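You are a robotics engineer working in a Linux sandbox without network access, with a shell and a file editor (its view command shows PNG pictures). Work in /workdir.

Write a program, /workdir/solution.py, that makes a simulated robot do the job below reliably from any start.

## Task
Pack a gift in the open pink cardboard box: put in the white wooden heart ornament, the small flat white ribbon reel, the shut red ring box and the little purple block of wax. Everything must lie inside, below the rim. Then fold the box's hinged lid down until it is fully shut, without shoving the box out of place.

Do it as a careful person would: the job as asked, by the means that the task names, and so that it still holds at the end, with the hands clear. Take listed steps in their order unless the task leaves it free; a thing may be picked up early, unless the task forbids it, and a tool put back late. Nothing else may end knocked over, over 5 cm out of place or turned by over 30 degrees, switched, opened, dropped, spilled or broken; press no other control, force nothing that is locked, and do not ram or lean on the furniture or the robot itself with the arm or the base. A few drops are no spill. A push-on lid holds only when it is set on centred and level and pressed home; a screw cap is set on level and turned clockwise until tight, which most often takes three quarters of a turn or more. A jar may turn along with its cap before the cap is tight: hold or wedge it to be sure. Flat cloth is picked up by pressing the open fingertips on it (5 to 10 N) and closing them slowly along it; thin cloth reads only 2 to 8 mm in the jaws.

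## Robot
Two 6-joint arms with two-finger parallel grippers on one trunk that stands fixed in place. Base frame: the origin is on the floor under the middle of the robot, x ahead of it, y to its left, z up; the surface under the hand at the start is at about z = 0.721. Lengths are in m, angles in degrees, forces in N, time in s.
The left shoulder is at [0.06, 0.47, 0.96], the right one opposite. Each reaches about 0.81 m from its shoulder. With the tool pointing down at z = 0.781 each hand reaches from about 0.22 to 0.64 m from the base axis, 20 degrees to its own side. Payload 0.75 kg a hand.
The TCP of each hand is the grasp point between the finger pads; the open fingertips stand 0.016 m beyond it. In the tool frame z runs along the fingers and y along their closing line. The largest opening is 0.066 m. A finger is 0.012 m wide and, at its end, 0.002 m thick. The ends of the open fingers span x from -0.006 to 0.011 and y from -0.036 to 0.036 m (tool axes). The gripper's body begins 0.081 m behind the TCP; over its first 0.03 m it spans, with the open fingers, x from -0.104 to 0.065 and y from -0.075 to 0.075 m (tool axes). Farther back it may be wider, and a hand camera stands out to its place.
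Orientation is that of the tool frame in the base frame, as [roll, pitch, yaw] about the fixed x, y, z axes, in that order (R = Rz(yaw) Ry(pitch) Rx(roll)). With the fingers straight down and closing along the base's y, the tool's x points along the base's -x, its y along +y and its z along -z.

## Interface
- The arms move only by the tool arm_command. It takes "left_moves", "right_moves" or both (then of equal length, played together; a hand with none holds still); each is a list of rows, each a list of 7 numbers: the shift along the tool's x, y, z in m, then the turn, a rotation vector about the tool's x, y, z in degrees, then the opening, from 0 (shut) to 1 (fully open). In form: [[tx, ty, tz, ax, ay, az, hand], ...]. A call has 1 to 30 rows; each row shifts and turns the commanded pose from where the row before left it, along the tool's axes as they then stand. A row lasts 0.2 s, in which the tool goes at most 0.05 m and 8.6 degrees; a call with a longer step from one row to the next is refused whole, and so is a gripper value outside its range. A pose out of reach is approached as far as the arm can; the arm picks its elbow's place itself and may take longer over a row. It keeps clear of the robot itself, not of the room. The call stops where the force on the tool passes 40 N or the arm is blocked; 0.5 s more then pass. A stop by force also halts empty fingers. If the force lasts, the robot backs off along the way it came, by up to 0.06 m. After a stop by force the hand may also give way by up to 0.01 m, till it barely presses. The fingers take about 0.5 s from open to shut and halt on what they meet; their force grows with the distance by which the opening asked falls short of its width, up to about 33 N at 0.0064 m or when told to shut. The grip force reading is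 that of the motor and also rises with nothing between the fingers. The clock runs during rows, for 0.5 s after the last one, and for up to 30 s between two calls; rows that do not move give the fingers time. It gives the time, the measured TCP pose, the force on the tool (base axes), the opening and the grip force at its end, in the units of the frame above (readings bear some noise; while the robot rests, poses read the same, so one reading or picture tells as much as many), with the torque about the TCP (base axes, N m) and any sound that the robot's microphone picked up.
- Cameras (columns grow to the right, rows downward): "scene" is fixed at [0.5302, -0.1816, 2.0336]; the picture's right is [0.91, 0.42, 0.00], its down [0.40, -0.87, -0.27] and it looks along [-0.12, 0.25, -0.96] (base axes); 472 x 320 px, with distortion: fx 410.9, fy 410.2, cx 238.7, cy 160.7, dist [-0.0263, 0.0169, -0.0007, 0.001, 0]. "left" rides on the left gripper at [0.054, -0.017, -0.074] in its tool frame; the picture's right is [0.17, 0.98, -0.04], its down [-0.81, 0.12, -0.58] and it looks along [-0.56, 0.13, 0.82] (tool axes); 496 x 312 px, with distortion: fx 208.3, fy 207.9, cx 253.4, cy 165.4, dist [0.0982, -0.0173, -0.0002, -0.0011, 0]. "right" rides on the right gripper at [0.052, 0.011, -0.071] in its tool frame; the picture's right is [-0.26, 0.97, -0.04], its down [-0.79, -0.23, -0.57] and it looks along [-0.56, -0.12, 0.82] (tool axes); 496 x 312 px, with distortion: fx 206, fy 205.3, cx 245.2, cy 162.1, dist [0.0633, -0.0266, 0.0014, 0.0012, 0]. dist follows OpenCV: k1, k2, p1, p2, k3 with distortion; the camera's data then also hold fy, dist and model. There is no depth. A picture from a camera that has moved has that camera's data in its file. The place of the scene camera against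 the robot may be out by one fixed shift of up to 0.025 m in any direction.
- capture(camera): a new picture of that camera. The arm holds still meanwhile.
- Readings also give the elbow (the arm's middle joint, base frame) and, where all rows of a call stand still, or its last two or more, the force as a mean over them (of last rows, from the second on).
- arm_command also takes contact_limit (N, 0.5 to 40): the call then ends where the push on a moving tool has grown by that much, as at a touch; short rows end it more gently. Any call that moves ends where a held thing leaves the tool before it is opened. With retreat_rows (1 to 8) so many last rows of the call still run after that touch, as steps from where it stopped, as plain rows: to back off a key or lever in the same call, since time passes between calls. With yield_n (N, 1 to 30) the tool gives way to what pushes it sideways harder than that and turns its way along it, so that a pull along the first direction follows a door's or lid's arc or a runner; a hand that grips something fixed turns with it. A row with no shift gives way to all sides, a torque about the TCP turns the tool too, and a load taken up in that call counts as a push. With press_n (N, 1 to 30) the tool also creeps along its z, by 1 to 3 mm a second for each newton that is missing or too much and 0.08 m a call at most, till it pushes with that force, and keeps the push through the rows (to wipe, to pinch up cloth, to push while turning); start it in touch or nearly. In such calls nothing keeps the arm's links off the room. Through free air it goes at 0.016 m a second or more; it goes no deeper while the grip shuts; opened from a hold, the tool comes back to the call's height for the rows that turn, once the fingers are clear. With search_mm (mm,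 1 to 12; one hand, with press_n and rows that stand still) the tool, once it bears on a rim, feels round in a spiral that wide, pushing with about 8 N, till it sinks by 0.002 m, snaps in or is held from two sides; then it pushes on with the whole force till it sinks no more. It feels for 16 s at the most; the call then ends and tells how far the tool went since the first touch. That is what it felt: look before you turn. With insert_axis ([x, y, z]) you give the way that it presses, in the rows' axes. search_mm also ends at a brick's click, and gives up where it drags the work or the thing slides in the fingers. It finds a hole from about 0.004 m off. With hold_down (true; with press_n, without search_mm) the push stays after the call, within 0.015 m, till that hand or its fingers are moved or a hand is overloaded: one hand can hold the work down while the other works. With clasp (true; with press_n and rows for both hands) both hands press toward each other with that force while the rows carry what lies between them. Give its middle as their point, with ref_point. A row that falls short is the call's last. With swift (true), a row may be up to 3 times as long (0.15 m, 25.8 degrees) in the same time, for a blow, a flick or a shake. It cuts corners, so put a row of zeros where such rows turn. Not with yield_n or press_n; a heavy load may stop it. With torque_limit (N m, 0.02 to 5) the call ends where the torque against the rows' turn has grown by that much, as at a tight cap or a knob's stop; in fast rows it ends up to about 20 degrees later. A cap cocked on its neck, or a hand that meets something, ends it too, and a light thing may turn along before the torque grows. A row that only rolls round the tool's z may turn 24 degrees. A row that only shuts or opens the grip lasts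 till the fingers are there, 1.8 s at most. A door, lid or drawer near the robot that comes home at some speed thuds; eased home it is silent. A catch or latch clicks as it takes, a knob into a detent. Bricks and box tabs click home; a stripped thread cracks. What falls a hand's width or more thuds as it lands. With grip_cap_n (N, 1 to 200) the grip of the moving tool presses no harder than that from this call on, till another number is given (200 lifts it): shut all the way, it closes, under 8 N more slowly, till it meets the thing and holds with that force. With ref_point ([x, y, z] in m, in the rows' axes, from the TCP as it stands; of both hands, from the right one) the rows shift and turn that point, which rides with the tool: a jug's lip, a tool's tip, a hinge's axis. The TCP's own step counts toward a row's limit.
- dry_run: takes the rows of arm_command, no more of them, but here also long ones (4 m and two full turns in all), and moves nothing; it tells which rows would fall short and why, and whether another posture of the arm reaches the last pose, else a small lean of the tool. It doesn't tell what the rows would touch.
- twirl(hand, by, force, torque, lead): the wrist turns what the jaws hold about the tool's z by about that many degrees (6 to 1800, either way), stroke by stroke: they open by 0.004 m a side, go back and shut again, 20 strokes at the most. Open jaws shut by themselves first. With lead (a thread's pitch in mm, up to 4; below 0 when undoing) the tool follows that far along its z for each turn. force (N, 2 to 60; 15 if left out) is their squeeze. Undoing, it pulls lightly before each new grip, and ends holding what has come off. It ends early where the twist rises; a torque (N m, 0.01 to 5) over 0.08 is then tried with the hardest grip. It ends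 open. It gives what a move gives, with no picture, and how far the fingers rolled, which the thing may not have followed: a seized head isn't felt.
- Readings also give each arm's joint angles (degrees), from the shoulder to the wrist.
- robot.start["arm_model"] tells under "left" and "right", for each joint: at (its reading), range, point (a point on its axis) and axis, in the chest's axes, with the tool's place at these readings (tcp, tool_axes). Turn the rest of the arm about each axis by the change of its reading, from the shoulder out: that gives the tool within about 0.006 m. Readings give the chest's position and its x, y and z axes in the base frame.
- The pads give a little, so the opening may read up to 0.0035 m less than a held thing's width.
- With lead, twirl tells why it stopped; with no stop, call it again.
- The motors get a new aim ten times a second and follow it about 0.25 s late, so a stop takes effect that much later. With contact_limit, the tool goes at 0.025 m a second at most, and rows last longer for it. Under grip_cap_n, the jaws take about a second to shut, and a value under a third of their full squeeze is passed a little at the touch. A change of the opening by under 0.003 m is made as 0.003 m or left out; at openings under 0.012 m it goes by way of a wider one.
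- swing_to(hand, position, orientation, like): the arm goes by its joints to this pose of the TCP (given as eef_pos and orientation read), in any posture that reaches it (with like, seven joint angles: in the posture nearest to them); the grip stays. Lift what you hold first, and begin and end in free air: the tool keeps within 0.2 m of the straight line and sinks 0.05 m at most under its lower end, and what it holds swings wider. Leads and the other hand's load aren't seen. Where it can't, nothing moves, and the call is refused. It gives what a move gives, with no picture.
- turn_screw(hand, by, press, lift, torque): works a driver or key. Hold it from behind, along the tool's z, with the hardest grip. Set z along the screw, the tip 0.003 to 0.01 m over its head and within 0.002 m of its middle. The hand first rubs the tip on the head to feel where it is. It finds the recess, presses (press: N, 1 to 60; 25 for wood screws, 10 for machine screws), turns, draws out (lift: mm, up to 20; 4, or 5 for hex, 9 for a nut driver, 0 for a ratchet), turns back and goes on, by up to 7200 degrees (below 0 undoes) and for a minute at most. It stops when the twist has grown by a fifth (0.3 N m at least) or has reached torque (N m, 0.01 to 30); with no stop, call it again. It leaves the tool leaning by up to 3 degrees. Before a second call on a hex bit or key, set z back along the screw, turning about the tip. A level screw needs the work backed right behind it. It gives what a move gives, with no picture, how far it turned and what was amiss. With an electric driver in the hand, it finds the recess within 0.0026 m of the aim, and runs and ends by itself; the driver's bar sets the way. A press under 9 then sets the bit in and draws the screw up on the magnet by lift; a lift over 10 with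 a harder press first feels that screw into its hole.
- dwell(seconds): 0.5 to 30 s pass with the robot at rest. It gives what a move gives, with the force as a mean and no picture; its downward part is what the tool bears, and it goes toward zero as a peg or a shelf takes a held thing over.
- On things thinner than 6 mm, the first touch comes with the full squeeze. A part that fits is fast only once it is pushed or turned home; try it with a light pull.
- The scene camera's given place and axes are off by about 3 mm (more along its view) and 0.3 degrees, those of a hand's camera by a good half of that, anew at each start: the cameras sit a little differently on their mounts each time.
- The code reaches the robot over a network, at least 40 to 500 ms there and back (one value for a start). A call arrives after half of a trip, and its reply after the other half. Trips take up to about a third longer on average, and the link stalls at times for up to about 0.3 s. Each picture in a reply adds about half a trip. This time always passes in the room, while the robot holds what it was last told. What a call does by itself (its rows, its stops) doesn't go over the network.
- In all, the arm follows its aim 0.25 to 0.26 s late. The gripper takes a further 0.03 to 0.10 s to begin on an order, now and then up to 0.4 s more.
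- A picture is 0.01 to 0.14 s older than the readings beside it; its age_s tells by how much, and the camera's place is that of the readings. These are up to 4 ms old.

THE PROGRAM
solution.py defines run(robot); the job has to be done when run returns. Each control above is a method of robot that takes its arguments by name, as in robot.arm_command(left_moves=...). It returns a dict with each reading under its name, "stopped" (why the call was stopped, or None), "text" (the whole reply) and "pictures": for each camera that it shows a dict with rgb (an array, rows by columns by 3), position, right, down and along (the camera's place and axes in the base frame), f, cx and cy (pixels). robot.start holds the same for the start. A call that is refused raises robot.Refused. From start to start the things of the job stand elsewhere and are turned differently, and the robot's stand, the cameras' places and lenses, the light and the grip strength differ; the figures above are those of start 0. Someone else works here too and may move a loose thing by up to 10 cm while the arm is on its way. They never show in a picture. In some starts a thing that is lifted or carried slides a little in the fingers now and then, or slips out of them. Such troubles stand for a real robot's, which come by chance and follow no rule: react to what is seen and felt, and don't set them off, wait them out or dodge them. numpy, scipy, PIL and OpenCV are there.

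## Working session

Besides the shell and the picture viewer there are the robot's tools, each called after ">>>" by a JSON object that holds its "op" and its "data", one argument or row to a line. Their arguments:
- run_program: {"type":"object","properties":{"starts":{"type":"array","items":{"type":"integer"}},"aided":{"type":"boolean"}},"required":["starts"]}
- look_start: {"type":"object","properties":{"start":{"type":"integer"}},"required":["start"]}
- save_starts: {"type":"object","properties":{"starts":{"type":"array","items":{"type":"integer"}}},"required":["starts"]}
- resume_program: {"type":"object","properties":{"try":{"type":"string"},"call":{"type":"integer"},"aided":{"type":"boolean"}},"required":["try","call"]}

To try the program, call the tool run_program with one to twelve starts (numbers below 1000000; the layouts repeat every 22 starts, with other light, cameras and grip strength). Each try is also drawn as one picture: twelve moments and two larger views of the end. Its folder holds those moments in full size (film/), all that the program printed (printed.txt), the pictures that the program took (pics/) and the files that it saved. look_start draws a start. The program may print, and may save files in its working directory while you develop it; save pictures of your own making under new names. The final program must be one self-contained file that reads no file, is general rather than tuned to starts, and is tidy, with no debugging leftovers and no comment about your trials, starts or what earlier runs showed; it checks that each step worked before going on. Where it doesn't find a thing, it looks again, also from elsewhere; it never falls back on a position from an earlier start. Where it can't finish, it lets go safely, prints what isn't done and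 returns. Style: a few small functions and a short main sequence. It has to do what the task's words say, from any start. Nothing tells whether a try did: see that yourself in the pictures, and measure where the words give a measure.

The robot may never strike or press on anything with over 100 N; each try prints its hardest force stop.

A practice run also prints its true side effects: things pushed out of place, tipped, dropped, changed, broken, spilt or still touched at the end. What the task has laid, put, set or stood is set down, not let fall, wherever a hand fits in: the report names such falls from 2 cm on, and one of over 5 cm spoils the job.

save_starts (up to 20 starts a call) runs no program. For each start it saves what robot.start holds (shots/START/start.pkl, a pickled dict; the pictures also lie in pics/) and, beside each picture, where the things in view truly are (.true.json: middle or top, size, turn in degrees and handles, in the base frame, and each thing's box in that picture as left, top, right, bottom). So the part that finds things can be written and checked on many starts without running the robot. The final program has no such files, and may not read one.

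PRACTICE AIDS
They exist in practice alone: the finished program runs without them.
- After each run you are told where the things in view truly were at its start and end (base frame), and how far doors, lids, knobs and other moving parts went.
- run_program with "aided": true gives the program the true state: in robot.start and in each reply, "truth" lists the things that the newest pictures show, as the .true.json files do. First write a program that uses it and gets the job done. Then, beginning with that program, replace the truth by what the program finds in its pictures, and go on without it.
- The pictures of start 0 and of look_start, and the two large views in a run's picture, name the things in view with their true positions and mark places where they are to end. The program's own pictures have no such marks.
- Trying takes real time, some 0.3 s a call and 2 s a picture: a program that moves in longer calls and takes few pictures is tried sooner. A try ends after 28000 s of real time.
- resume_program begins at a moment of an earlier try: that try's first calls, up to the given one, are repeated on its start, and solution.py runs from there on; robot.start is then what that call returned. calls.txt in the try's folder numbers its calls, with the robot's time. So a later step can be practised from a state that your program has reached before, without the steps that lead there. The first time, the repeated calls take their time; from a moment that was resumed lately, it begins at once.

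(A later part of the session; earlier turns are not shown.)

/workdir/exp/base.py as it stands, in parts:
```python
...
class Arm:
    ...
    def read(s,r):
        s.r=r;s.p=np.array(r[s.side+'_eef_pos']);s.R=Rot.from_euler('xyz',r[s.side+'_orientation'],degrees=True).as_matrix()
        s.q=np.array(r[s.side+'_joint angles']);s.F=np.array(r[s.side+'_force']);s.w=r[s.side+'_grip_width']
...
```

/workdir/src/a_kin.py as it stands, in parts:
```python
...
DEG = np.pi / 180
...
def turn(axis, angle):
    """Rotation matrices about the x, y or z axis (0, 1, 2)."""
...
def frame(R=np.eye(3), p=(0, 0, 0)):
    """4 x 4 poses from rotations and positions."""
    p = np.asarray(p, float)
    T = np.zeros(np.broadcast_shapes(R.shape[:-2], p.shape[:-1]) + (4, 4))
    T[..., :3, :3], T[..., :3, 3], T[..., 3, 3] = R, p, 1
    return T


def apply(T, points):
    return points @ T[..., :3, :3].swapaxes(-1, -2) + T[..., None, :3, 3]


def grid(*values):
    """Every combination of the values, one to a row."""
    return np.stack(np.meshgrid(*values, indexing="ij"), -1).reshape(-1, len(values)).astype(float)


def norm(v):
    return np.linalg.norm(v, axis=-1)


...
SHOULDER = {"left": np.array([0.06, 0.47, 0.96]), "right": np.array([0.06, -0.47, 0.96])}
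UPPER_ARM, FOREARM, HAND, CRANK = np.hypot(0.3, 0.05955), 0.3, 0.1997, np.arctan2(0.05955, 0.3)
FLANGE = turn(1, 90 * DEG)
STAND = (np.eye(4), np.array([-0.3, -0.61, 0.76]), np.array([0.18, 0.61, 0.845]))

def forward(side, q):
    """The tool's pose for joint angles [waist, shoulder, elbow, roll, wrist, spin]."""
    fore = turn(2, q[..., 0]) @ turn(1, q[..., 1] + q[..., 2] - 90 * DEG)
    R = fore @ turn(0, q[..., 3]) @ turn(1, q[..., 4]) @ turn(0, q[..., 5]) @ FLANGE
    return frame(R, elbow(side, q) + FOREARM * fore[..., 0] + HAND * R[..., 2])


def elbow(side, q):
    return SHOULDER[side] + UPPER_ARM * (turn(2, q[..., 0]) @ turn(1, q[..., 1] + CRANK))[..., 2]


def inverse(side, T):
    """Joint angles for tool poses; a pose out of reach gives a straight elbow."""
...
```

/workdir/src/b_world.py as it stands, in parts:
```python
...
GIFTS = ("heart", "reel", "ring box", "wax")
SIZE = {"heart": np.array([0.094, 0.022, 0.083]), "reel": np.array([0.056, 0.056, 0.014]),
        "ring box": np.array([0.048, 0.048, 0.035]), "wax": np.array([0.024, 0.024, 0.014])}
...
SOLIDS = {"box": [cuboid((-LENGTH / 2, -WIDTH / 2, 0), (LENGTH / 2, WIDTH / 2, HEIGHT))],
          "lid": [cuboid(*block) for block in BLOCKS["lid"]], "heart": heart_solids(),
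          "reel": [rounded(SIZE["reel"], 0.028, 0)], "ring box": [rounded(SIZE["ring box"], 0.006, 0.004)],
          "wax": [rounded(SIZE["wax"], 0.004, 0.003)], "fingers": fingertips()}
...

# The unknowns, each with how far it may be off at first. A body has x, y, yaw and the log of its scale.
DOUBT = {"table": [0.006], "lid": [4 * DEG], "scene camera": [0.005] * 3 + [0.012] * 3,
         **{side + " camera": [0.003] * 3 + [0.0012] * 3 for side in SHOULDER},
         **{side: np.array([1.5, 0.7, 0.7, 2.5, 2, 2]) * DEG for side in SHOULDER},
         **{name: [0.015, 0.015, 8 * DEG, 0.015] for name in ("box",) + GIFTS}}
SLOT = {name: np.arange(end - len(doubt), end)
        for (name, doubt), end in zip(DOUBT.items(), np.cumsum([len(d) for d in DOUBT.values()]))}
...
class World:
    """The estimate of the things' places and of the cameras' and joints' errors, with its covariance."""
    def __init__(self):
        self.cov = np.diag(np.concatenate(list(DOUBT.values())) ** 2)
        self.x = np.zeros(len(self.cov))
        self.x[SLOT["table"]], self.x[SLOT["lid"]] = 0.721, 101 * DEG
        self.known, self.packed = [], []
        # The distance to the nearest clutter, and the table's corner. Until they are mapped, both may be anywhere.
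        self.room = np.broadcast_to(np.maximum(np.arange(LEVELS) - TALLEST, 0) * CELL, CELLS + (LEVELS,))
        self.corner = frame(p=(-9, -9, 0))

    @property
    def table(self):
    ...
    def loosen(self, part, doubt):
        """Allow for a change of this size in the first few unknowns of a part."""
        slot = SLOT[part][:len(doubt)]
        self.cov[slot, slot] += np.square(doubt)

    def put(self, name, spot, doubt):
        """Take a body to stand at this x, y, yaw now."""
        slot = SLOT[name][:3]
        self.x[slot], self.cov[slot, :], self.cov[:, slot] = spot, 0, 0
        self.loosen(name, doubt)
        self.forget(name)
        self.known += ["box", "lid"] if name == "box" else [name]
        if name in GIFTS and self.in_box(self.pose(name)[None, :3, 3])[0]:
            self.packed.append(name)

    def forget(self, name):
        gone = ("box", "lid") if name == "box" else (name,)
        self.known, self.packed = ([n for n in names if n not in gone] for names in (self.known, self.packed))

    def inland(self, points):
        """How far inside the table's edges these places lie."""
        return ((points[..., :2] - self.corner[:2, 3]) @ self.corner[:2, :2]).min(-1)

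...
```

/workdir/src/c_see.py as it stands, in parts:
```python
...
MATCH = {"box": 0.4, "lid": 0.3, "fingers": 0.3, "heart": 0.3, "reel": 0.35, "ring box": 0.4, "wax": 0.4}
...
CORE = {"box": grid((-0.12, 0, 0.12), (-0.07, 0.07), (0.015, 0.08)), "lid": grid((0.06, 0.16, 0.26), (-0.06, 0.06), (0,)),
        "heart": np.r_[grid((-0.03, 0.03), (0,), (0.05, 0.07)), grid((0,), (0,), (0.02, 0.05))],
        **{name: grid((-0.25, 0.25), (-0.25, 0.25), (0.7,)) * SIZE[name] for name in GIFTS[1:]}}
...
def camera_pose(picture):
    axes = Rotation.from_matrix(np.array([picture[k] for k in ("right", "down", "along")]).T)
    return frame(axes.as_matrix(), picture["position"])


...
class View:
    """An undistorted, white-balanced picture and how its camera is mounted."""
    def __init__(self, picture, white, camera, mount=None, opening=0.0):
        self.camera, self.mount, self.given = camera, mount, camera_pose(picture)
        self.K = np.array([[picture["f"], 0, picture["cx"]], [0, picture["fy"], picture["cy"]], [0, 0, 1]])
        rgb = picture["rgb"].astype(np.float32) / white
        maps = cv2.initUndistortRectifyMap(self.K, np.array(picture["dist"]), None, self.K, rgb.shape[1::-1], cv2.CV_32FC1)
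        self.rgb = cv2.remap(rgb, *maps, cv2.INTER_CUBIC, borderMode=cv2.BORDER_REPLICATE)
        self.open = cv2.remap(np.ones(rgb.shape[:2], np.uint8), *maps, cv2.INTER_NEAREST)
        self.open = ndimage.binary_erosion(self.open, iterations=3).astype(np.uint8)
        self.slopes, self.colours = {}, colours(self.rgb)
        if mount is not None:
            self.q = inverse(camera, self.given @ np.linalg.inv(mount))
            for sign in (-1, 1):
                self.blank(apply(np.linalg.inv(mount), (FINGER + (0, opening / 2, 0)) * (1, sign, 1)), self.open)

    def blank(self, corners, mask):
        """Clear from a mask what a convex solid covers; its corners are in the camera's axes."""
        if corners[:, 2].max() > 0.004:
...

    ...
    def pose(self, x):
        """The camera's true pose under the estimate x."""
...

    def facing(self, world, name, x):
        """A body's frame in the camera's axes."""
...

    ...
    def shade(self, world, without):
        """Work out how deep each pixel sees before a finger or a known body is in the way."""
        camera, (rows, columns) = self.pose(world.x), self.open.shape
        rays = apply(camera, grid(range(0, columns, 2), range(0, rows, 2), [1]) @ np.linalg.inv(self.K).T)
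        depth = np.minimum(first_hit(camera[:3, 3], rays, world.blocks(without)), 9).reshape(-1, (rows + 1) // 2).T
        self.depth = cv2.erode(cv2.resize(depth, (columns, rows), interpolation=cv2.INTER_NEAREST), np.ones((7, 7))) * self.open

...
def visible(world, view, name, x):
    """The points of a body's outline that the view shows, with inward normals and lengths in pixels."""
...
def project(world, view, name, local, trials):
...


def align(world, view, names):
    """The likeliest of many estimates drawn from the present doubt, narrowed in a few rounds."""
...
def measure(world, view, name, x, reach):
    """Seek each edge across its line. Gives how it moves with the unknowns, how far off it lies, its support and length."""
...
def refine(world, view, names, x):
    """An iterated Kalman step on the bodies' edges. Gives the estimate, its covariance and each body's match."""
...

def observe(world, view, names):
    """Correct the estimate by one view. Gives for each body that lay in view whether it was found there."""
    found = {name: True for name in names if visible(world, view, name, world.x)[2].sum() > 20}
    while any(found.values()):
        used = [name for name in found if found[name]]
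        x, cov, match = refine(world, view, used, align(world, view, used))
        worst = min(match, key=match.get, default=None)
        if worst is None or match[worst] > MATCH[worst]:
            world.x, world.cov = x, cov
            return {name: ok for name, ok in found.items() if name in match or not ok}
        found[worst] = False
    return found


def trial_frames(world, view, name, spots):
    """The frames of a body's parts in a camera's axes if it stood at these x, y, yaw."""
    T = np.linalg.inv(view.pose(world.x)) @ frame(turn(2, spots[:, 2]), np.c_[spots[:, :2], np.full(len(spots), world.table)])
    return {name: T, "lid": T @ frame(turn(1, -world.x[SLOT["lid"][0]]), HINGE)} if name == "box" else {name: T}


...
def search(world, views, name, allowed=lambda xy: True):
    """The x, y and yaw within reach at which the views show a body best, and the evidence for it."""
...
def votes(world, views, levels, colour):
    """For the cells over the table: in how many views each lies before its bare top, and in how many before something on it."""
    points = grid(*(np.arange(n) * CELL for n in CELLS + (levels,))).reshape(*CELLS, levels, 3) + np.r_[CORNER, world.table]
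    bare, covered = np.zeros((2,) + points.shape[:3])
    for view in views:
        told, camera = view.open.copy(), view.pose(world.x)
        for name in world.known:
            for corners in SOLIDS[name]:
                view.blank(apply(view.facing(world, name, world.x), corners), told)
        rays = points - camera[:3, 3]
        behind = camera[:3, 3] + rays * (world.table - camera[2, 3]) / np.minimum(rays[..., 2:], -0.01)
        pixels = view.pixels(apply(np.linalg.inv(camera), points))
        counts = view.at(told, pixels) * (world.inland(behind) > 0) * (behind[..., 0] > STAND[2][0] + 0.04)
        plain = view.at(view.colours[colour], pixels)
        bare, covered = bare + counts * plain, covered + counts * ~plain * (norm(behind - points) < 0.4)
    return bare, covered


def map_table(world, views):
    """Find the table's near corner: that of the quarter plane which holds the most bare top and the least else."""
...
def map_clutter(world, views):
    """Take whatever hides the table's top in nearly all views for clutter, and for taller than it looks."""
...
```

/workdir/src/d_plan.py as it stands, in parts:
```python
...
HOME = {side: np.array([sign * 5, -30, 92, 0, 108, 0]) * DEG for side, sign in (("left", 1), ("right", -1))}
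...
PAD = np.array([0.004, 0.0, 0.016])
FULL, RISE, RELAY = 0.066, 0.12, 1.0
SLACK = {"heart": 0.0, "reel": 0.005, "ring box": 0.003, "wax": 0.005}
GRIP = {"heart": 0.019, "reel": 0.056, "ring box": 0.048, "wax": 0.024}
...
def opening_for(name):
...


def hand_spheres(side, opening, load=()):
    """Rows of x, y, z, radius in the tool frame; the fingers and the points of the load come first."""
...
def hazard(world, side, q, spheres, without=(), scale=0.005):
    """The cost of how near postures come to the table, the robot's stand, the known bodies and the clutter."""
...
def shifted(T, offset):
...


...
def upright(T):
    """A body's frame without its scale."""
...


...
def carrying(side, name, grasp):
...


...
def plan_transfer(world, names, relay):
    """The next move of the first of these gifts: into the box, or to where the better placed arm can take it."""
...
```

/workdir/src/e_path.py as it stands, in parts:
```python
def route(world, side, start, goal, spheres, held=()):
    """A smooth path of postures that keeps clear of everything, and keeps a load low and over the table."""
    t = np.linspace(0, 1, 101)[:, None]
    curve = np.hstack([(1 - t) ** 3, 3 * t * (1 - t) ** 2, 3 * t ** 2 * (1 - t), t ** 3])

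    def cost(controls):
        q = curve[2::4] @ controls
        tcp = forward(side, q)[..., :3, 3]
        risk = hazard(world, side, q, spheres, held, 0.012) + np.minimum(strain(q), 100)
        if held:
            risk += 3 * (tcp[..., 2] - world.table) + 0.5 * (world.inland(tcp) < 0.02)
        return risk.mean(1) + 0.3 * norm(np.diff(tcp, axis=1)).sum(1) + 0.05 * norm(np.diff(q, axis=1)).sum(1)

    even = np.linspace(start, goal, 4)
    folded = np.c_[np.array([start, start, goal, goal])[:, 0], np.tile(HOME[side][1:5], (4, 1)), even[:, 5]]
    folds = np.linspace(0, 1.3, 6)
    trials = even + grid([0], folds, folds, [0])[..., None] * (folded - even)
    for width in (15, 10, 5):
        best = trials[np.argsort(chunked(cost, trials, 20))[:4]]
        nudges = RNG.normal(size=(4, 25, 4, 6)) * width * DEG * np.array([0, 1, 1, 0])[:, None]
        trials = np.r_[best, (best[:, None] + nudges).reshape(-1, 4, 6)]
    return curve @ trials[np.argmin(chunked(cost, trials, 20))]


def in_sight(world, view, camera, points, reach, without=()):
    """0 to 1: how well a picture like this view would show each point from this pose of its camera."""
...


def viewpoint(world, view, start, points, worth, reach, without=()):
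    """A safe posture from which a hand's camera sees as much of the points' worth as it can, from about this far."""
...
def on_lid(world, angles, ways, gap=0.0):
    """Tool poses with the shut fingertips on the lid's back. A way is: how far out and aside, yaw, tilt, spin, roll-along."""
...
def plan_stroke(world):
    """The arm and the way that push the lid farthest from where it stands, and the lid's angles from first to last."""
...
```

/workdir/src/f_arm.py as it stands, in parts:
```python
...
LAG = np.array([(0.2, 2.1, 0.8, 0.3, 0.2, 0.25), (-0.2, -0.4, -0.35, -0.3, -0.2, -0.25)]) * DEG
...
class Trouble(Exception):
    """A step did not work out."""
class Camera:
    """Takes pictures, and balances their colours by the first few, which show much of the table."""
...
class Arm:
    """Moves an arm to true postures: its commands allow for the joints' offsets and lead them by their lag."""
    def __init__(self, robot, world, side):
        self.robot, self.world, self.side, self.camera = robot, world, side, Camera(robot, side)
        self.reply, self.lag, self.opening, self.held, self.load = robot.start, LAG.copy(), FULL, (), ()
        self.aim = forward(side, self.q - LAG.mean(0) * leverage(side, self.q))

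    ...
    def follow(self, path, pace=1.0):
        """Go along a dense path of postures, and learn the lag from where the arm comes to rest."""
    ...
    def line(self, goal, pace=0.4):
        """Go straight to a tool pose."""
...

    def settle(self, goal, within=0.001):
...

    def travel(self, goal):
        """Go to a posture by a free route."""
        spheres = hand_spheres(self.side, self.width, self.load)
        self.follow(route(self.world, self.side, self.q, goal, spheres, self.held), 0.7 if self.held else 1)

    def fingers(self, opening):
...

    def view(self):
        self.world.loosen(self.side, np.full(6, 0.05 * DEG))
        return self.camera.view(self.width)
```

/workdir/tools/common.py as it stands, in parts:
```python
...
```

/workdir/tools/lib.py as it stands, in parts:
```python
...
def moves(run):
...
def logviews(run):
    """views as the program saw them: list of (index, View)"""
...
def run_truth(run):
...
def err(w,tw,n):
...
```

```bash
cd /workdir && cat > /tmp/s10.py <<'E'
exec(open('/workdir/tools/lib.py').read())
from scipy.optimize import least_squares
def torques(side,q):
    # gravity torque per joint from point masses
    def height(q):
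        T=forward(side,q);w=T[:3,3]-HAND*T[:3,2];e=elbow(side,q);return .9*(T[2,3]-.11*T[2,2])+.8*(w[2]+e[2])/2+.6*e[2]
    return np.array([(height(q-1e-4*d)-height(q))/1e-4*9.8 for d in np.eye(6)])
for s in sys.argv[1:]:
    run=f'009_start{s}';vs=logviews(run)[:9];C=[];last={i+1:np.sign((inverse(side,A[-2])-inverse(side,A[-4]))) for i,side,A,r in moves(run) if len(A)>3}
    for v in vs:
        w=run_truth(run);f=observe(w,v,w.known+['fingers']*(v.camera!='scene'))
        for n in f:
            if f[n] and n!='heart':
                l,inw,L=visible(w,v,n,w.x);_,o,fit,L=measure(w,v,n,w.x,2);C.append((v,n,l,inw,project(w,v,n,l,w.x)+inw*o[:,None],np.sqrt(.25*L*fit**2*(abs(o)<1.3))))
        if v.camera!='scene': v.tq=torques(v.camera,v.q)
    w0=World();sd=np.sqrt(np.diag(w0.cov));tw=run_truth(run);N=len(sd);line=s
    for mode,ne,se in (('none',0,1),('focal',3,.01),('flex',6,.3*DEG),('gravplay',6,.3*DEG),('dirplay',6,.3*DEG),('gain',12,.005),('free',48,.3*DEG)):
        def res(p,raw=False):
            x=tw.x+p[:N]*sd;e=p[N:]*se;R=[]
            for v,n,l,inw,t,wt in C:
                y=x.copy();k=1;ci=('left','right','scene').index(v.camera)
                if mode=='focal': k=1+e[ci]
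                elif ci<2 and ne: y[SLOT[v.camera]]+={'flex':lambda:e*v.tq,'gravplay':lambda:e*np.tanh(v.tq/.05),'dirplay':lambda:e*last.get(v.i,0),'gain':lambda:e[ci*6:][:6]*v.q,'free':lambda:e[6*vs.index(v)-6:][:6]}[mode]()
                px=(project(tw,v,n,l,y)-v.K[:2,2])*k+v.K[:2,2];R.append(((px-t)*inw).sum(1)*wt)
            return np.concatenate(R+([] if raw else [p]))
        f=least_squares(res,np.zeros(N+ne),loss='soft_l1',max_nfev=8);r=res(f.x,True)
        line+=f" {mode} {np.sqrt((r**2).sum()/sum((c[5]**2).sum() for c in C)):.2f}"
        if mode=='none': x=tw.x+f.x[:N]*sd;w0.x=x;line+=f" (box {err(w0,tw,'box')} tab {(x-tw.x)[0]*1e3:.1f} sc {x[SLOT['box'][3]]*100:.1f})"
        if mode=='focal': line+=str(f.x[N:].round(1))
    print(line,flush=True)
E
export OMP_NUM_THREADS=1; (python3 /tmp/s10.py 0 1 2 3 > /tmp/o1 2>&1 & python3 /tmp/s10.py 7 8 9 10 > /tmp/o2 2>&1; wait); cat /tmp/o1 /tmp/o2
```

```text
0 none 1.09 (box  0.7  1.4  0.5 tab 0.4 sc 0.5) focal 1.34[-0.3  0.4  0.1] flex 1.24 gravplay 1.09 dirplay 1.01 gain 1.12 free 1.10
1 none 0.41 (box  3.7  0.4  0.4 tab -2.5 sc -0.3) focal 0.36[-1.  -0.8  0.6] flex 0.39 gravplay 0.40 dirplay 0.69 gain 0.35 free 0.31
2 none 0.98 (box -0.4  2.2  0.8 tab -1.1 sc 0.1) focal 0.70[-0.9  0.5  0.2] flex 0.74 gravplay 0.74 dirplay 0.92 gain 0.92 free 0.85
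3 none 0.49 (box -6.3  1.5  0.4 tab -0.4 sc -0.1) focal 0.48[-0.1 -0.2  0.4] flex 0.40 gravplay 0.42 dirplay 0.43 gain 0.41 free 0.36
7 none 0.48 (box -1.8  4.6  0.9 tab 0.3 sc -0.3) focal 0.45[-0.9  0.8  0.7] flex 0.44 gravplay 0.46 dirplay 0.49 gain 0.45 free 0.51
8 none 0.32 (box  2.4  6.0  0.6 tab 1.1 sc -0.3) focal 0.31[-0.2 -0.3  0. ] flex 0.30 gravplay 0.31 dirplay 0.30 gain 0.31 free 0.29
9 none 0.42 (box -1.8  1.5  0.2 tab -3.4 sc 0.5) focal 0.43[-0.3  0.2  0.4] flex 0.61 gravplay 0.43 dirplay 0.37 gain 0.39 free 0.34
10 none 1.59 (box -0.2  1.0  0.0 tab -0.1 sc -0.4) focal 0.65[-0.  -0.3  0. ] flex 1.80 gravplay 0.98 dirplay 0.91 gain 1.08 free 0.95
```

```bash
cd /workdir && python3 - <<'E'
s=open('/tmp/s10.py').read()
s=s.replace("f=least_squares(res,np.zeros(N+ne),loss='soft_l1',max_nfev=8)","f=least_squares(res,np.zeros(N+ne),method='lm',xtol=1e-3,ftol=1e-3)").replace("if mode=='focal': line+=str(f.x[N:].round(1))","if mode in('focal','flex','gravplay'): line+=str(f.x[N:].round(1))")
open('/tmp/s10.py','w').write(s)
E
export OMP_NUM_THREADS=1; (python3 /tmp/s10.py 0 1 2 3 5 > /tmp/o1 2>&1 & python3 /tmp/s10.py 6 7 8 9 10 > /tmp/o2 2>&1; wait); cat /tmp/o1 /tmp/o2
```

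```text
0 none 0.39 (box -3.2 -0.9  0.0 tab -2.4 sc 0.5) focal 0.39[-0.5 -0.4  0. ] flex 0.36[ 0.  -0.1  0.6  0.   1.5  0. ] gravplay 0.39[ 0.   0.2 -0.  -0.2  0.3  0. ] dirplay 0.34 gain 0.33 free 0.30
1 none 0.35 (box  1.5  2.5  0.7 tab -5.0 sc -0.4) focal 0.31[-1.1 -0.9  0.3] flex 0.33[0.  0.1 0.1 0.8 1.2 0. ] gravplay 0.34[ 0.   0.5 -0.1  0.2  0.3  0. ] dirplay 0.33 gain 0.29 free 0.27
2 none 0.53 (box -1.8  2.3  1.1 tab -1.6 sc 0.0) focal 0.48[-0.4  2.2  0.4] flex 0.50[ 0.  -0.  -0.9  0.6  2.   0. ] gravplay 0.53[ 0.   0.2 -0.  -0.2  0.1  0. ] dirplay 0.42 gain 0.34 free 0.28
3 none 0.40 (box -10.6  2.4  0.5 tab -1.2 sc -0.4) focal 0.39[ 0.1 -1.   0.4] flex 0.39[0.  0.  0.4 1.  0.6 0. ] gravplay 0.39[ 0.  -0.1  0.4  0.4  0.6  0. ] dirplay 0.39 gain 0.36 free 0.32
5 none 0.34 (box -0.8 -2.3 -0.0 tab -2.0 sc -0.1) focal 0.32[-1.3  0.3  0.2] flex 0.31[ 0.  -0.1 -0.   0.6  1.8  0. ] gravplay 0.32[ 0.   0.1 -0.1  0.2  0.5  0. ] dirplay 0.31 gain 0.31 free 0.28
6 none 0.33 (box  0.3 -2.2 -0.2 tab 1.3 sc -0.0) focal 0.32[-0.1 -0.5  0.5] flex 0.31[ 0.  -0.1  0.5  1.1  0.3  0. ] gravplay 0.32[ 0.  -0.5  0.5  0.2  0.2  0. ] dirplay 0.32 gain 0.31 free 0.29
7 none 0.41 (box -3.7  4.7  0.9 tab 2.3 sc -0.7) focal 0.37[-1.2  0.9  0.3] flex 0.39[ 0.   0.  -0.2  1.9  0.5  0. ] gravplay 0.40[ 0.   0.2 -0.5  0.5 -0.   0. ] dirplay 0.38 gain 0.37 free 0.34
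8 none 0.31 (box  2.1  5.8  0.6 tab 1.0 sc -0.3) focal 0.30[-0.2 -0.3  0. ] flex 0.30[ 0.  -0.1 -0.2  0.6  0.3  0. ] gravplay 0.30[ 0.  -0.  -0.1  0.1  0.1  0. ] dirplay 0.29 gain 0.29 free 0.27
9 none 1.11 (box -19.3 -5.5  0.1 tab 19.9 sc -2.5) focal 0.78[ 6.2 -0.9  1.7] flex 0.91[ 0.   0.5 -2.3 -8.3 -2.5  0. ] gravplay 0.91[ 0.   0.3 -1.4 -1.5  1.7  0. ] dirplay 0.63 gain 0.71 free 0.32
10 none 0.34 (box -2.8  6.6  0.3 tab 0.4 sc -0.3) focal 0.33[ 0.1 -0.5  0.4] flex 0.34[0.  0.  0.  0.6 0.3 0. ] gravplay 0.33[ 0.  -0.1  0.2  0.8  0.2  0. ] dirplay 0.31 gain 0.30 free 0.28
```

```bash
cd /workdir && python3 - <<'E'
p='src/b_world.py';s=open(p).read()
s=s.replace('''         **{side: np.array([1.5, 0.7, 0.7, 2.5, 2, 2]) * DEG for side in SHOULDER},
''','''         **{side + " mean": np.array([1.2, 0.6, 0.6, 2.5, 1.6, 2.5]) * DEG for side in SHOULDER},
         **{side: np.array([0.12, 0.1, 0.15, 0.3, 0.3, 0.35]) * DEG for side in SHOULDER},
''')
s=s.replace("# The unknowns, each with how far it may be off at first. A body has x, y, yaw and the log of its scale.","# The unknowns, each with how far it may be off at first. A camera has a turn and a shift, an arm the offsets of\n# its joints (their mean, and as they are now), and a body x, y, yaw and the log of its scale.")
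s=s.replace('''        self.corner = frame(p=(-9, -9, 0))
''','''        self.corner = frame(p=(-9, -9, 0))
        self.postures = {side: np.inf for side in SHOULDER}
''')
s=s.replace('''    def put(self''','''    def drift(self, side, q):
        """Allow for the change of an arm's offsets about their mean, now that it has come to this posture."""
        kept, now = np.exp(-0.02 - abs(q - self.postures[side]).max() / (90 * DEG)), SLOT[side]
        F = np.eye(len(self.x))
        F[now, now], F[now, SLOT[side + " mean"]] = kept, 1 - kept
        self.x, self.cov, self.postures = F @ self.x, F @ self.cov @ F.T, {**self.postures, side: q}
        self.loosen(side, DOUBT[side] * np.sqrt(1 - kept ** 2))

    def put(self''')
open(p,'w').write(s)

p='src/c_see.py';s=open(p).read()
s=s.replace("        self.camera, self.mount, self.given = camera, mount, camera_pose(picture)\n","        self.camera, self.mount = camera, mount\n        self.given = self.fitted = camera_pose(picture)\n")
s=s.replace("camera, (rows, columns) = self.pose(world.x), self.open.shape","camera, (rows, columns) = self.fitted, self.open.shape")
s=s.replace("T = np.linalg.inv(view.pose(world.x)) @ frame(turn(2, spots","T = np.linalg.inv(view.fitted) @ frame(turn(2, spots")
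s=s.replace("told, camera = view.open.copy(), view.pose(world.x)","told, camera = view.open.copy(), view.fitted").replace("view.blank(apply(view.facing(world, name, world.x), corners), told)","view.blank(apply(np.linalg.inv(camera) @ world.pose(name), corners), told)")
old=s[s.index('def observe'):s.index('def trial_frames')]
s=s.replace(old,'''def observe(world, view):
    """Correct the estimate by one view. Gives for each body that lay in view how well it matched, from 0 to 1."""
    if view.mount is not None:
        world.drift(view.camera, view.q)
    names = [name for name in world.known + ["fingers"] * view.wide if visible(world, view, name, world.x)[2].sum() > 20]
    matches = {}
    while names:
        x, cov, match = refine(world, view, names, align(world, view, names))
        matches.update(match)
        poor = [name for name in match if match[name] < MATCH[name]]
        if not poor:
            world.x, world.cov = x, cov
            break
        names.remove(min(poor, key=match.get))
    view.fitted = view.pose(world.x)
    return matches


''')
s=s.replace("self.camera, self.mount = camera, mount\n","self.camera, self.mount, self.wide = camera, mount, mount is not None and bool(opening > FULL - 0.0005)\n")
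open(p,'w').write(s)
p='src/d_plan.py';s=open(p).read()
s=s.replace("FULL, RISE, RELAY = 0.066, 0.12, 1.0","RISE, RELAY = 0.12, 1.0");open(p,'w').write(s)
p='src/a_kin.py';s=open(p).read()
s=s.replace("FLANGE = turn(1, 90 * DEG)\n","FLANGE, FULL = turn(1, 90 * DEG), 0.066\n");open(p,'w').write(s)
p='src/e_path.py';s=open(p).read()
old=s[s.index("        if held:\n"):s.index("        return risk.mean")]
s=s.replace(old,'''        height = tcp[..., 2] - world.table
        risk += 3 * height + 0.5 * (world.inland(tcp) < 0.02) if held else 4 * np.maximum(0.3 - height, 0) * norm(tcp[:, -1] - tcp[:, 0])[:, None]
''').replace("spheres, held=()):","spheres, held):").replace("hazard(world, side, q, spheres, held, 0.012)","hazard(world, side, q, spheres, scale=0.012)")
open(p,'w').write(s)
p='src/f_arm.py';s=open(p).read()
s=s.replace("self.reply, self.lag, self.opening, self.held, self.load = robot.start, LAG.copy(), FULL, (), ()","self.reply, self.lag, self.opening = robot.start, LAG.copy(), FULL\n        self.held = self.grasp = self.exit = None")
s=s.replace("spheres = hand_spheres(self.side, self.width, self.load)","spheres = carrying(self.side, self.held, self.grasp) if self.held else hand_spheres(self.side, self.opening)")
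s=s[:s.index("    def view(self):\n        self.world.loosen")]+'''    def back_out(self):
        """Leave a tight place by the way that led into it."""
        way, self.exit = self.exit, None
        if way is not None:
            self.line(way)

    def park(self):
        self.back_out()
        if abs(self.q - HOME[self.side]).max() > 12 * DEG:
            self.travel(HOME[self.side])

    def look(self):
        """Correct the estimate by a picture from the hand. Gives the view and how well each body in it matched."""
        view = self.camera.view(self.width)
        for corners in SOLIDS.get(self.held, ()):
            view.blank(apply(np.linalg.inv(self.grasp @ view.mount), corners + 0.2 * (corners - corners.mean(0))), view.open)
        return view, observe(self.world, view)


'''
open(p,'w').write(s)
E
cat > src/g_task.py <<'E'
# ---------------------------------------------------------------- the job

ENOUGH = {"box": 1.5, "heart": 4, "reel": 5, "ring box": 6, "wax": 2}


def locate(world, views, name, enough):
    """Seek a body in the views, and enter it if there is enough evidence for it."""
    spot, score = search(world, views, name)
    DEBUG("locate", name, spot, score)
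    if score > enough:
        world.put(name, spot, [0.03, 0.03, 6 * DEG] if len(views) == 1 else [0.005, 0.005, 4 * DEG])


def look_around(world, arms):
    """Views from both hands that together cover the table's near part and the inside of the box."""
    points = grid(np.arange(0.22, 0.8, 0.03), np.arange(-0.5, 0.5, 0.03), [world.table + 0.02])
    points = points[world.inland(points) > 0]
    rim, worth = apply(world.pose("box"), SOLIDS["box"][0]), np.ones(len(points))
    for arm in arms.values():
        for marks in (0.1, 0.02, 0.02, 0.02):
            arm.travel(viewpoint(world, arm.camera.sample, arm.q, np.r_[points, rim], np.r_[worth / worth.sum(), [marks] * 8], 0.45))
            view, _ = arm.look()
            worth *= 1 - 0.8 * in_sight(world, view, view.fitted, points, 0.45)
            yield view
        arm.park()


def survey(world, arms, scene):
    """Find the box, the gifts that are not yet in it, the table's edges and the clutter."""
    views = [scene.view()]
    for name in ("box", "ring box", "wax"):
        locate(world, views, name, 0.3)
    observe(world, views[0])
    map_table(world, views)
    views += look_around(world, arms)
    for view in views:
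        observe(copy(world), view)
    map_table(world, views)
    for name in reversed(GIFTS):
        world.forget(name)
        locate(world, views, name, ENOUGH[name])
    map_clutter(world, views)


def check(arm, name, doubt):
    """Look at a body from where the hand is."""
    arm.world.loosen(name, doubt)
    if arm.look()[1].get(name, 1) < MATCH[name]:
        raise Trouble(f"the {name} is not where it was")


def pick(world, arm, name, stop, grasp):
    hold = np.linalg.inv(upright(world.pose(name))) @ stop.pose
    hover = shifted(stop.pose, stop.away)
    arm.travel(inverse(arm.side, hover))
    check(arm, name, [0.004, 0.004, 3 * DEG])
    arm.exit = hover
    clear = (world.table + SIZE[name][2] + 0.035 - stop.pose[2, 3]) / RISE
    arm.line(shifted(upright(world.pose(name)) @ hold, clear * stop.away))
    check(arm, name, [0.001, 0.001, DEG])
    arm.opening = opening_for(name)
    goal = upright(world.pose(name)) @ hold
    arm.settle(shifted(goal, (clear - 0.1) * stop.away))
    arm.line(goal, 0.2)
    arm.settle(goal, 0.0015)
    DEBUG("at grip", (arm.pose - goal)[:3, 3] * 1e3)
    arm.fingers(0)
    DEBUG("grip", name, arm.width, arm.reply[arm.side + "_grasp_force"])
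    if abs(arm.width - GRIP[name]) > 0.007:
        arm.fingers(opening_for(name))
        raise Trouble(f"the fingers missed the {name}")
    arm.held, arm.grasp = name, grasp
    world.forget(name)
    arm.back_out()


def place(world, arm, stop):
    name, relative = arm.held, np.linalg.inv(upright(world.pose("box"))) @ stop.pose
    arm.travel(inverse(arm.side, shifted(stop.pose, stop.away)))
    check(arm, "box", [0.001, 0.001, 0.3 * DEG])
    goal = upright(world.pose("box")) @ relative
    arm.exit = shifted(goal, stop.away)
    arm.settle(shifted(goal, 0.9 * stop.away), 0.002)
    arm.line(shifted(goal, 0.15 * stop.away))
    arm.line(goal, 0.15)
    DEBUG("at place", (arm.pose - goal)[:3, 3] * 1e3, arm.width)
    arm.fingers(min(FULL, GRIP[name] + 0.012))
    spot, arm.held = arm.pose @ np.linalg.inv(arm.grasp), None
    world.put(name, (*spot[:2, 3], np.arctan2(spot[1, 0], spot[0, 0])), [0.005, 0.005, 4 * DEG])
    arm.back_out()
    arm.fingers(FULL)
    points = apply(world.pose(name), CORE[name])
    arm.travel(viewpoint(world, arm.camera.sample, arm.q, points, np.ones(len(points)), 0.27, [name]))
    check(arm, name, [0])


def pack(world, arms, name):
    for relays in range(3):
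        plan = plan_transfer(world, [gift for gift in GIFTS if gift not in world.packed], RELAY * (1 + relays))
        if plan is None:
            raise Trouble(f"no way to move the {name}")
        DEBUG("plan", name, plan.side, plan.pick.cost, plan.place.cost, np.arccos(-plan.grasp[2, 2]) / DEG)
        for arm in arms.values():
            if arm.side != plan.side:
                arm.park()
        pick(world, arms[plan.side], name, plan.pick, plan.grasp)
        place(world, arms[plan.side], plan.place)
        if name in world.packed:
            return


def shut_lid(world, arms, scene):
    for _ in range(3):
        side, way, angles = plan_stroke(world)
        arm = arms[side]
        for other in arms.values():
            other.park()
        DEBUG("stroke", side, way, angles[[0, -1]] / DEG)
        arm.fingers(0)
        arm.travel(inverse(side, on_lid(world, angles[0], way)))
        marks = np.r_[angles, [-DEG, -2 * DEG, -3 * DEG] if angles[-1] == 0 else []]
        for a, b in zip(marks, marks[1:]):
            arm.follow(np.r_[[arm.q], inverse(side, on_lid(world, np.linspace(a, b, 20), way))], 0.3)
            DEBUG("lid", b / DEG, (arm.pose - on_lid(world, b, way))[:3, 3] * 1e3, arm.reply[side + "_force"])
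        arm.camera.view(0)
        world.x[SLOT["lid"]] = angles[-1]
        arm.line(shifted(arm.pose, 0.06 * world.pose("lid")[:3, 2]))
        arm.park()
        arm.fingers(FULL)
        world.loosen("lid", [6 * DEG])
        world.loosen("box", [0.003, 0.003, DEG])
        observe(world, scene.view())
        if angles[-1] == 0:
            points = apply(world.pose("box"), SOLIDS["box"][0])
            arm.travel(viewpoint(world, arm.camera.sample, arm.q, points, np.ones(len(points)), 0.35))
            arm.look()
            arm.park()
            return


def run(robot):
    world = World()
    arms, scene = {side: Arm(robot, world, side) for side in SHOULDER}, Camera(robot, "scene")
    for arm in arms.values():
        arm.follow(np.linspace(arm.q, HOME[arm.side], 40))
    survey(world, arms, scene)
    for name in GIFTS:
        pack(world, arms, name)
    shut_lid(world, arms, scene)
E
cat > dev/spy.py <<'E'


# ---- development only
import pickle, time, traceback
np.set_printoptions(precision=2, suppress=True, linewidth=220)
NOTES, SPY = [], [None]
def DEBUG(*a):
    NOTES.append(f'[{len(SPY[0].log)-1}] ' + ' '.join(f'{x:.3g}' if isinstance(x, float) else str(x) for x in a))
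class Spy:
    def __init__(s, robot):
        s.robot, s.start, s.Refused, s.log, s.seen = robot, robot.start, robot.Refused, [('start', {}, robot.start)], []
    def __getattr__(s, name):
        def call(**kw):
            r = getattr(s.robot, name)(**kw); s.log.append((name, kw, r))
            extra = [l for l in r.get('text', '').split('\n') if l and not l.startswith(('t:', 'left_', 'right_', 'chest')) and 'joints allow' not in l] if name != 'capture' else []
            if extra or r.get('stopped'): DEBUG('ROBOT', r.get('stopped'), extra)
            if name == 'capture': r['pictures'][kw['camera']]['i'] = len(s.log) - 1
            return r
        return call
_init, _observe, _run, _print = View.__init__, observe, run, print
def _init2(s, picture, *a):
    _init(s, picture, *a); s.i = picture.get('i')
View.__init__ = _init2
def print(*a): DEBUG('PRINT', *a); _print(*a)
def observe(world, view):
    state = lambda: {k: pickle.loads(pickle.dumps(v)) for k, v in world.__dict__.items() if k != 'room'}
    before = state(); m = _observe(world, view)
    if view.i == len(SPY[0].log) - 1:
        SPY[0].seen.append((view.i, before, state(), m, np.packbits(view.open)))
        DEBUG('see', view.camera[0], ' '.join(f'{n[:4]}:{v:.2f}' for n, v in m.items()), f"lid {world.x[1] / DEG:.1f}")
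    return m
def run(robot):
    spy = SPY[0] = Spy(robot); t = time.process_time()
    try: _run(spy)
    except Exception: print(traceback.format_exc()[-600:])
    DEBUG('cpu', time.process_time() - t)
    pickle.dump(spy.log, open('log.pkl', 'wb')); pickle.dump(spy.seen, open('seen.pkl', 'wb')); open('notes.txt', 'w').write('\n'.join(NOTES) + '\n')
E
cat > tools/build.sh <<'E'
#!/bin/bash
cd /workdir; cat src/[a-z]_*.py dev/spy.py > solution.py; python3 -c "import solution"; rm -rf __pycache__
E
chmod +x tools/build.sh; bash tools/build.sh
```

```text
(no output)
```

>>> {"op": "run_program", "data": {
  "starts": [5]
}}

```text
start 5: the program ran to its end; ended at 397 s after 138 calls; force stops 0; side effects: none; picture: runs/010_start5/film.png
truly, at the start (base frame, m): heart ornament middle [0.363, -0.282, 0.759], turned 25.0 degrees; shoe box middle [0.513, 0.028, 0.765], turned -16.0 degrees; ribbon reel middle [0.44, -0.176, 0.724], turned 29.0 degrees; ring box middle [0.306, -0.105, 0.727], turned -155.0 degrees; wax melt middle [0.353, 0.059, 0.724], turned 158.0 degrees; shoe box lid middle [0.56, 0.195, 0.962], turned to 100.5 degrees (shut 0.0, open 105.0); punch lever middle [0.304, -0.492, 0.915], turned to -0.0 degrees (shut 0.0, open 35.0)
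truly, at the end (base frame, m): shoe box middle [0.514, 0.027, 0.765], turned -15.0 degrees; shoe box lid middle [0.512, 0.02, 0.814], turned to -0.0 degrees (shut 0.0, open 105.0); punch lever middle [0.304, -0.492, 0.915], turned to -0.0 degrees (shut 0.0, open 35.0); punch ram middle [0.309, -0.444, 0.805], slid to -0.0 (shut 0.0, open 0.016); leather punch press middle [0.305, -0.481, 0.778], turned -6.0 degrees
truly, parts that move: shoe box lid turns from 0 (shut) to 105 (open) degrees: 100.5 at the start, -0 to 100.5 on the way, -0 at the end; punch lever turns from 0 (shut) to 35 (open) degrees: -0 at the start, -0 to -0 on the way, -0 at the end; punch ram slides from 0 (shut) to 16 (open) mm: -0 at the start, -0 to -0 on the way, -0 at the end; ring box lid turns from 0 (shut) to 105 (open) degrees: -0 at the start, -0 to -0 on the way, -0 at the end; counting money box lid turns from 0 (shut) to 105 (open) degrees: -0 at the start, -0 to -0 on the way, -0 at the end; label printer lid turns from 0 (shut) to 105 (open) degrees: -0 at the start, -0 to -0 on the way, -0 at the end; bobble remover power slides from 0 (shut) to 14 (open) mm: -0 at the start, -0 to -0 on the way, -0 at the end; cordless clothes steamer power slides from 0 (shut) to 14 (open) mm: 0 at the start, 0 to 0 on the way, 0 at the end
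```

```bash
cd /workdir && cat runs/010_start5/notes.txt | cut -c1-220 | head -150; ls runs/010_start5; wc -l src/*.py dev/*.py
```

```text
[3] locate box [0.52 0.03 4.44] 7.86
[3] locate ring box [ 0.31 -0.1   0.47] 2.49
[3] locate wax [0.36 0.07 1.19] 1.88
[3] see s box:0.82 lid:0.69 ring:0.83 wax:0.77 lid 100.2
[5] see l box:0.81 lid:0.81 ring:0.81 wax:0.79 fing:0.74 lid 100.2
[7] see l box:0.83 lid:0.83 ring:0.81 fing:0.66 lid 100.3
[9] see l box:0.82 lid:0.83 fing:0.82 lid 100.3
[11] see l box:0.83 lid:0.81 ring:0.83 wax:0.77 fing:0.67 lid 100.2
[15] see r box:0.81 ring:0.82 wax:0.80 fing:0.44 lid 100.1
[18] see r box:0.77 fing:0.68 lid 100.1
[20] see r box:0.81 ring:0.85 wax:0.79 fing:0.74 lid 100.1
[22] see r box:0.82 ring:0.84 wax:0.77 fing:0.55 lid 100.1
[23] locate wax [0.35 0.06 1.22] 10.4
[23] locate ring box [ 0.3  -0.1   0.45] 17.2
[23] locate reel [ 0.44 -0.18  0.  ] 21.8
[23] locate heart [ 0.36 -0.28  0.43] 13.5
[23] plan heart right 0.0379 0.147 20
[25] see r box:0.72 ring:0.83 reel:0.91 hear:0.86 fing:0.71 lid 100.2
[27] see r ring:0.80 reel:0.91 hear:0.72 fing:0.67 lid 100.2
[29] at grip [ 0.3  -0.34  0.51]
[30] grip heart 0.0174 12.6
[34] see r box:0.85 reel:0.87 lid 100.2
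[38] at place [-0.67  0.35  0.11] 0.0174
[43] see r box:0.85 lid:0.83 hear:0.81 fing:0.65 lid 100.2
[43] plan reel right 0.0711 0.263 10
[46] see r box:0.81 reel:0.95 fing:0.79 lid 100.2
[48] see r box:0.73 reel:0.94 fing:0.78 lid 100.2
[50] at grip [ 0.76 -0.19  0.95]
[51] grip reel 0.0546 12.6
[54] see r box:0.84 hear:0.85 lid 100.1
[59] at place [0.76 2.15 2.16] 0.0546
[64] see r box:0.85 ring:0.78 reel:0.95 fing:0.82 lid 100.1
[64] plan ring box left 0.0253 0.0675 20
[67] see l box:0.77 ring:0.83 reel:0.90 fing:0.75 lid 100.2
[69] see l box:0.70 ring:0.72 fing:0.78 lid 100.2
[76] at grip [-1.5   0.52 -0.46]
[77] grip ring box 0.0474 13
[80] see l box:0.83 lid:0.82 hear:0.80 lid 100.3
[85] at place [ 1.58 -2.62  5.18] 0.0474
[90] see l box:0.84 lid:0.81 hear:0.75 ring:0.57 fing:0.73 lid 100.3
[90] plan wax left 0.0269 0.427 10
[92] see l box:0.82 wax:0.79 hear:0.77 ring:0.38 fing:0.79 lid 100.3
[94] see l box:0.73 wax:0.77 fing:0.84 lid 100.3
[97] at grip [ 0.28  0.54 -0.61]
[98] grip wax 0.0234 12
[102] see l hear:0.66 reel:0.93 ring:0.74 lid 100.4
[106] at place [ 3.12 -3.75  5.07] 0.0234
[111] see l box:0.83 hear:0.71 reel:0.93 ring:0.48 wax:0.56 fing:0.76 lid 100.4
[112] stroke left [ 0.27 -0.   -1.95  0.66 -2.56  0.06] [112.37   0.  ]
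[115] lid 100 [-1.35  0.15 -1.37] [-16.6, 7.4, -8.0]
[116] lid 92 [-1.1   0.73 -0.35] [-15.1, 9.2, -8.3]
[117] lid 83.6 [0.07 0.07 1.34] [-15.2, 10.5, -6.8]
[118] lid 75.3 [ 0.31 -0.48 -0.45] [-15.5, 11.6, -5.1]
[119] lid 66.9 [ 0.46 -1.86  0.22] [-15.7, 14.6, -8.4]
[120] lid 58.5 [-0.65  0.65 -0.81] [-14.3, 14.7, -5.3]
[121] lid 50.2 [ 0.78 -0.32 -0.04] [-14.5, 17.0, -4.5]
[122] lid 41.8 [-0.6   1.32  1.89] [-8.3, 12.1, -0.1]
[123] lid 33.5 [-0.34  0.12 -1.87] [-6.4, 9.4, 0.8]
[124] lid 25.1 [-0.32 -0.59 -1.35] [-14.1, 20.3, -1.1]
[125] lid 16.7 [0.53 1.85 0.16] [-13.2, 21.7, 0.8]
[126] lid 8.36 [-0.64  0.09 -2.38] [-12.3, 21.0, 2.9]
[127] lid 0 [ 2.41 -2.41 11.17] [-2.9, 5.2, 8.3]
[128] lid -1 [ 1.74 -1.54  9.55] [4.4, -4.6, 11.0]
[129] ROBOT None ['heard: click']
[129] lid -2 [ 1.95 -2.32  9.58] [-5.2, 9.1, 16.9]
[130] lid -3 [ 2.75 -3.13 14.44] [-13.2, 17.3, 21.4]
[135] see s box:0.80 lid:0.80 lid 0.1
[137] see l box:0.81 lid:0.78 lid 0.0
[138] cpu 54.6
calls.txt
film
film.png
log.pkl
notes.txt
pics
printed.txt
seen.pkl
solution.py
   96 src/a_kin.py
  160 src/b_world.py
  341 src/c_see.py
  226 src/d_plan.py
   80 src/e_path.py
  133 src/f_arm.py
  149 src/g_task.py
   37 dev/spy.py
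   23 dev/survey.py
 1245 total
```

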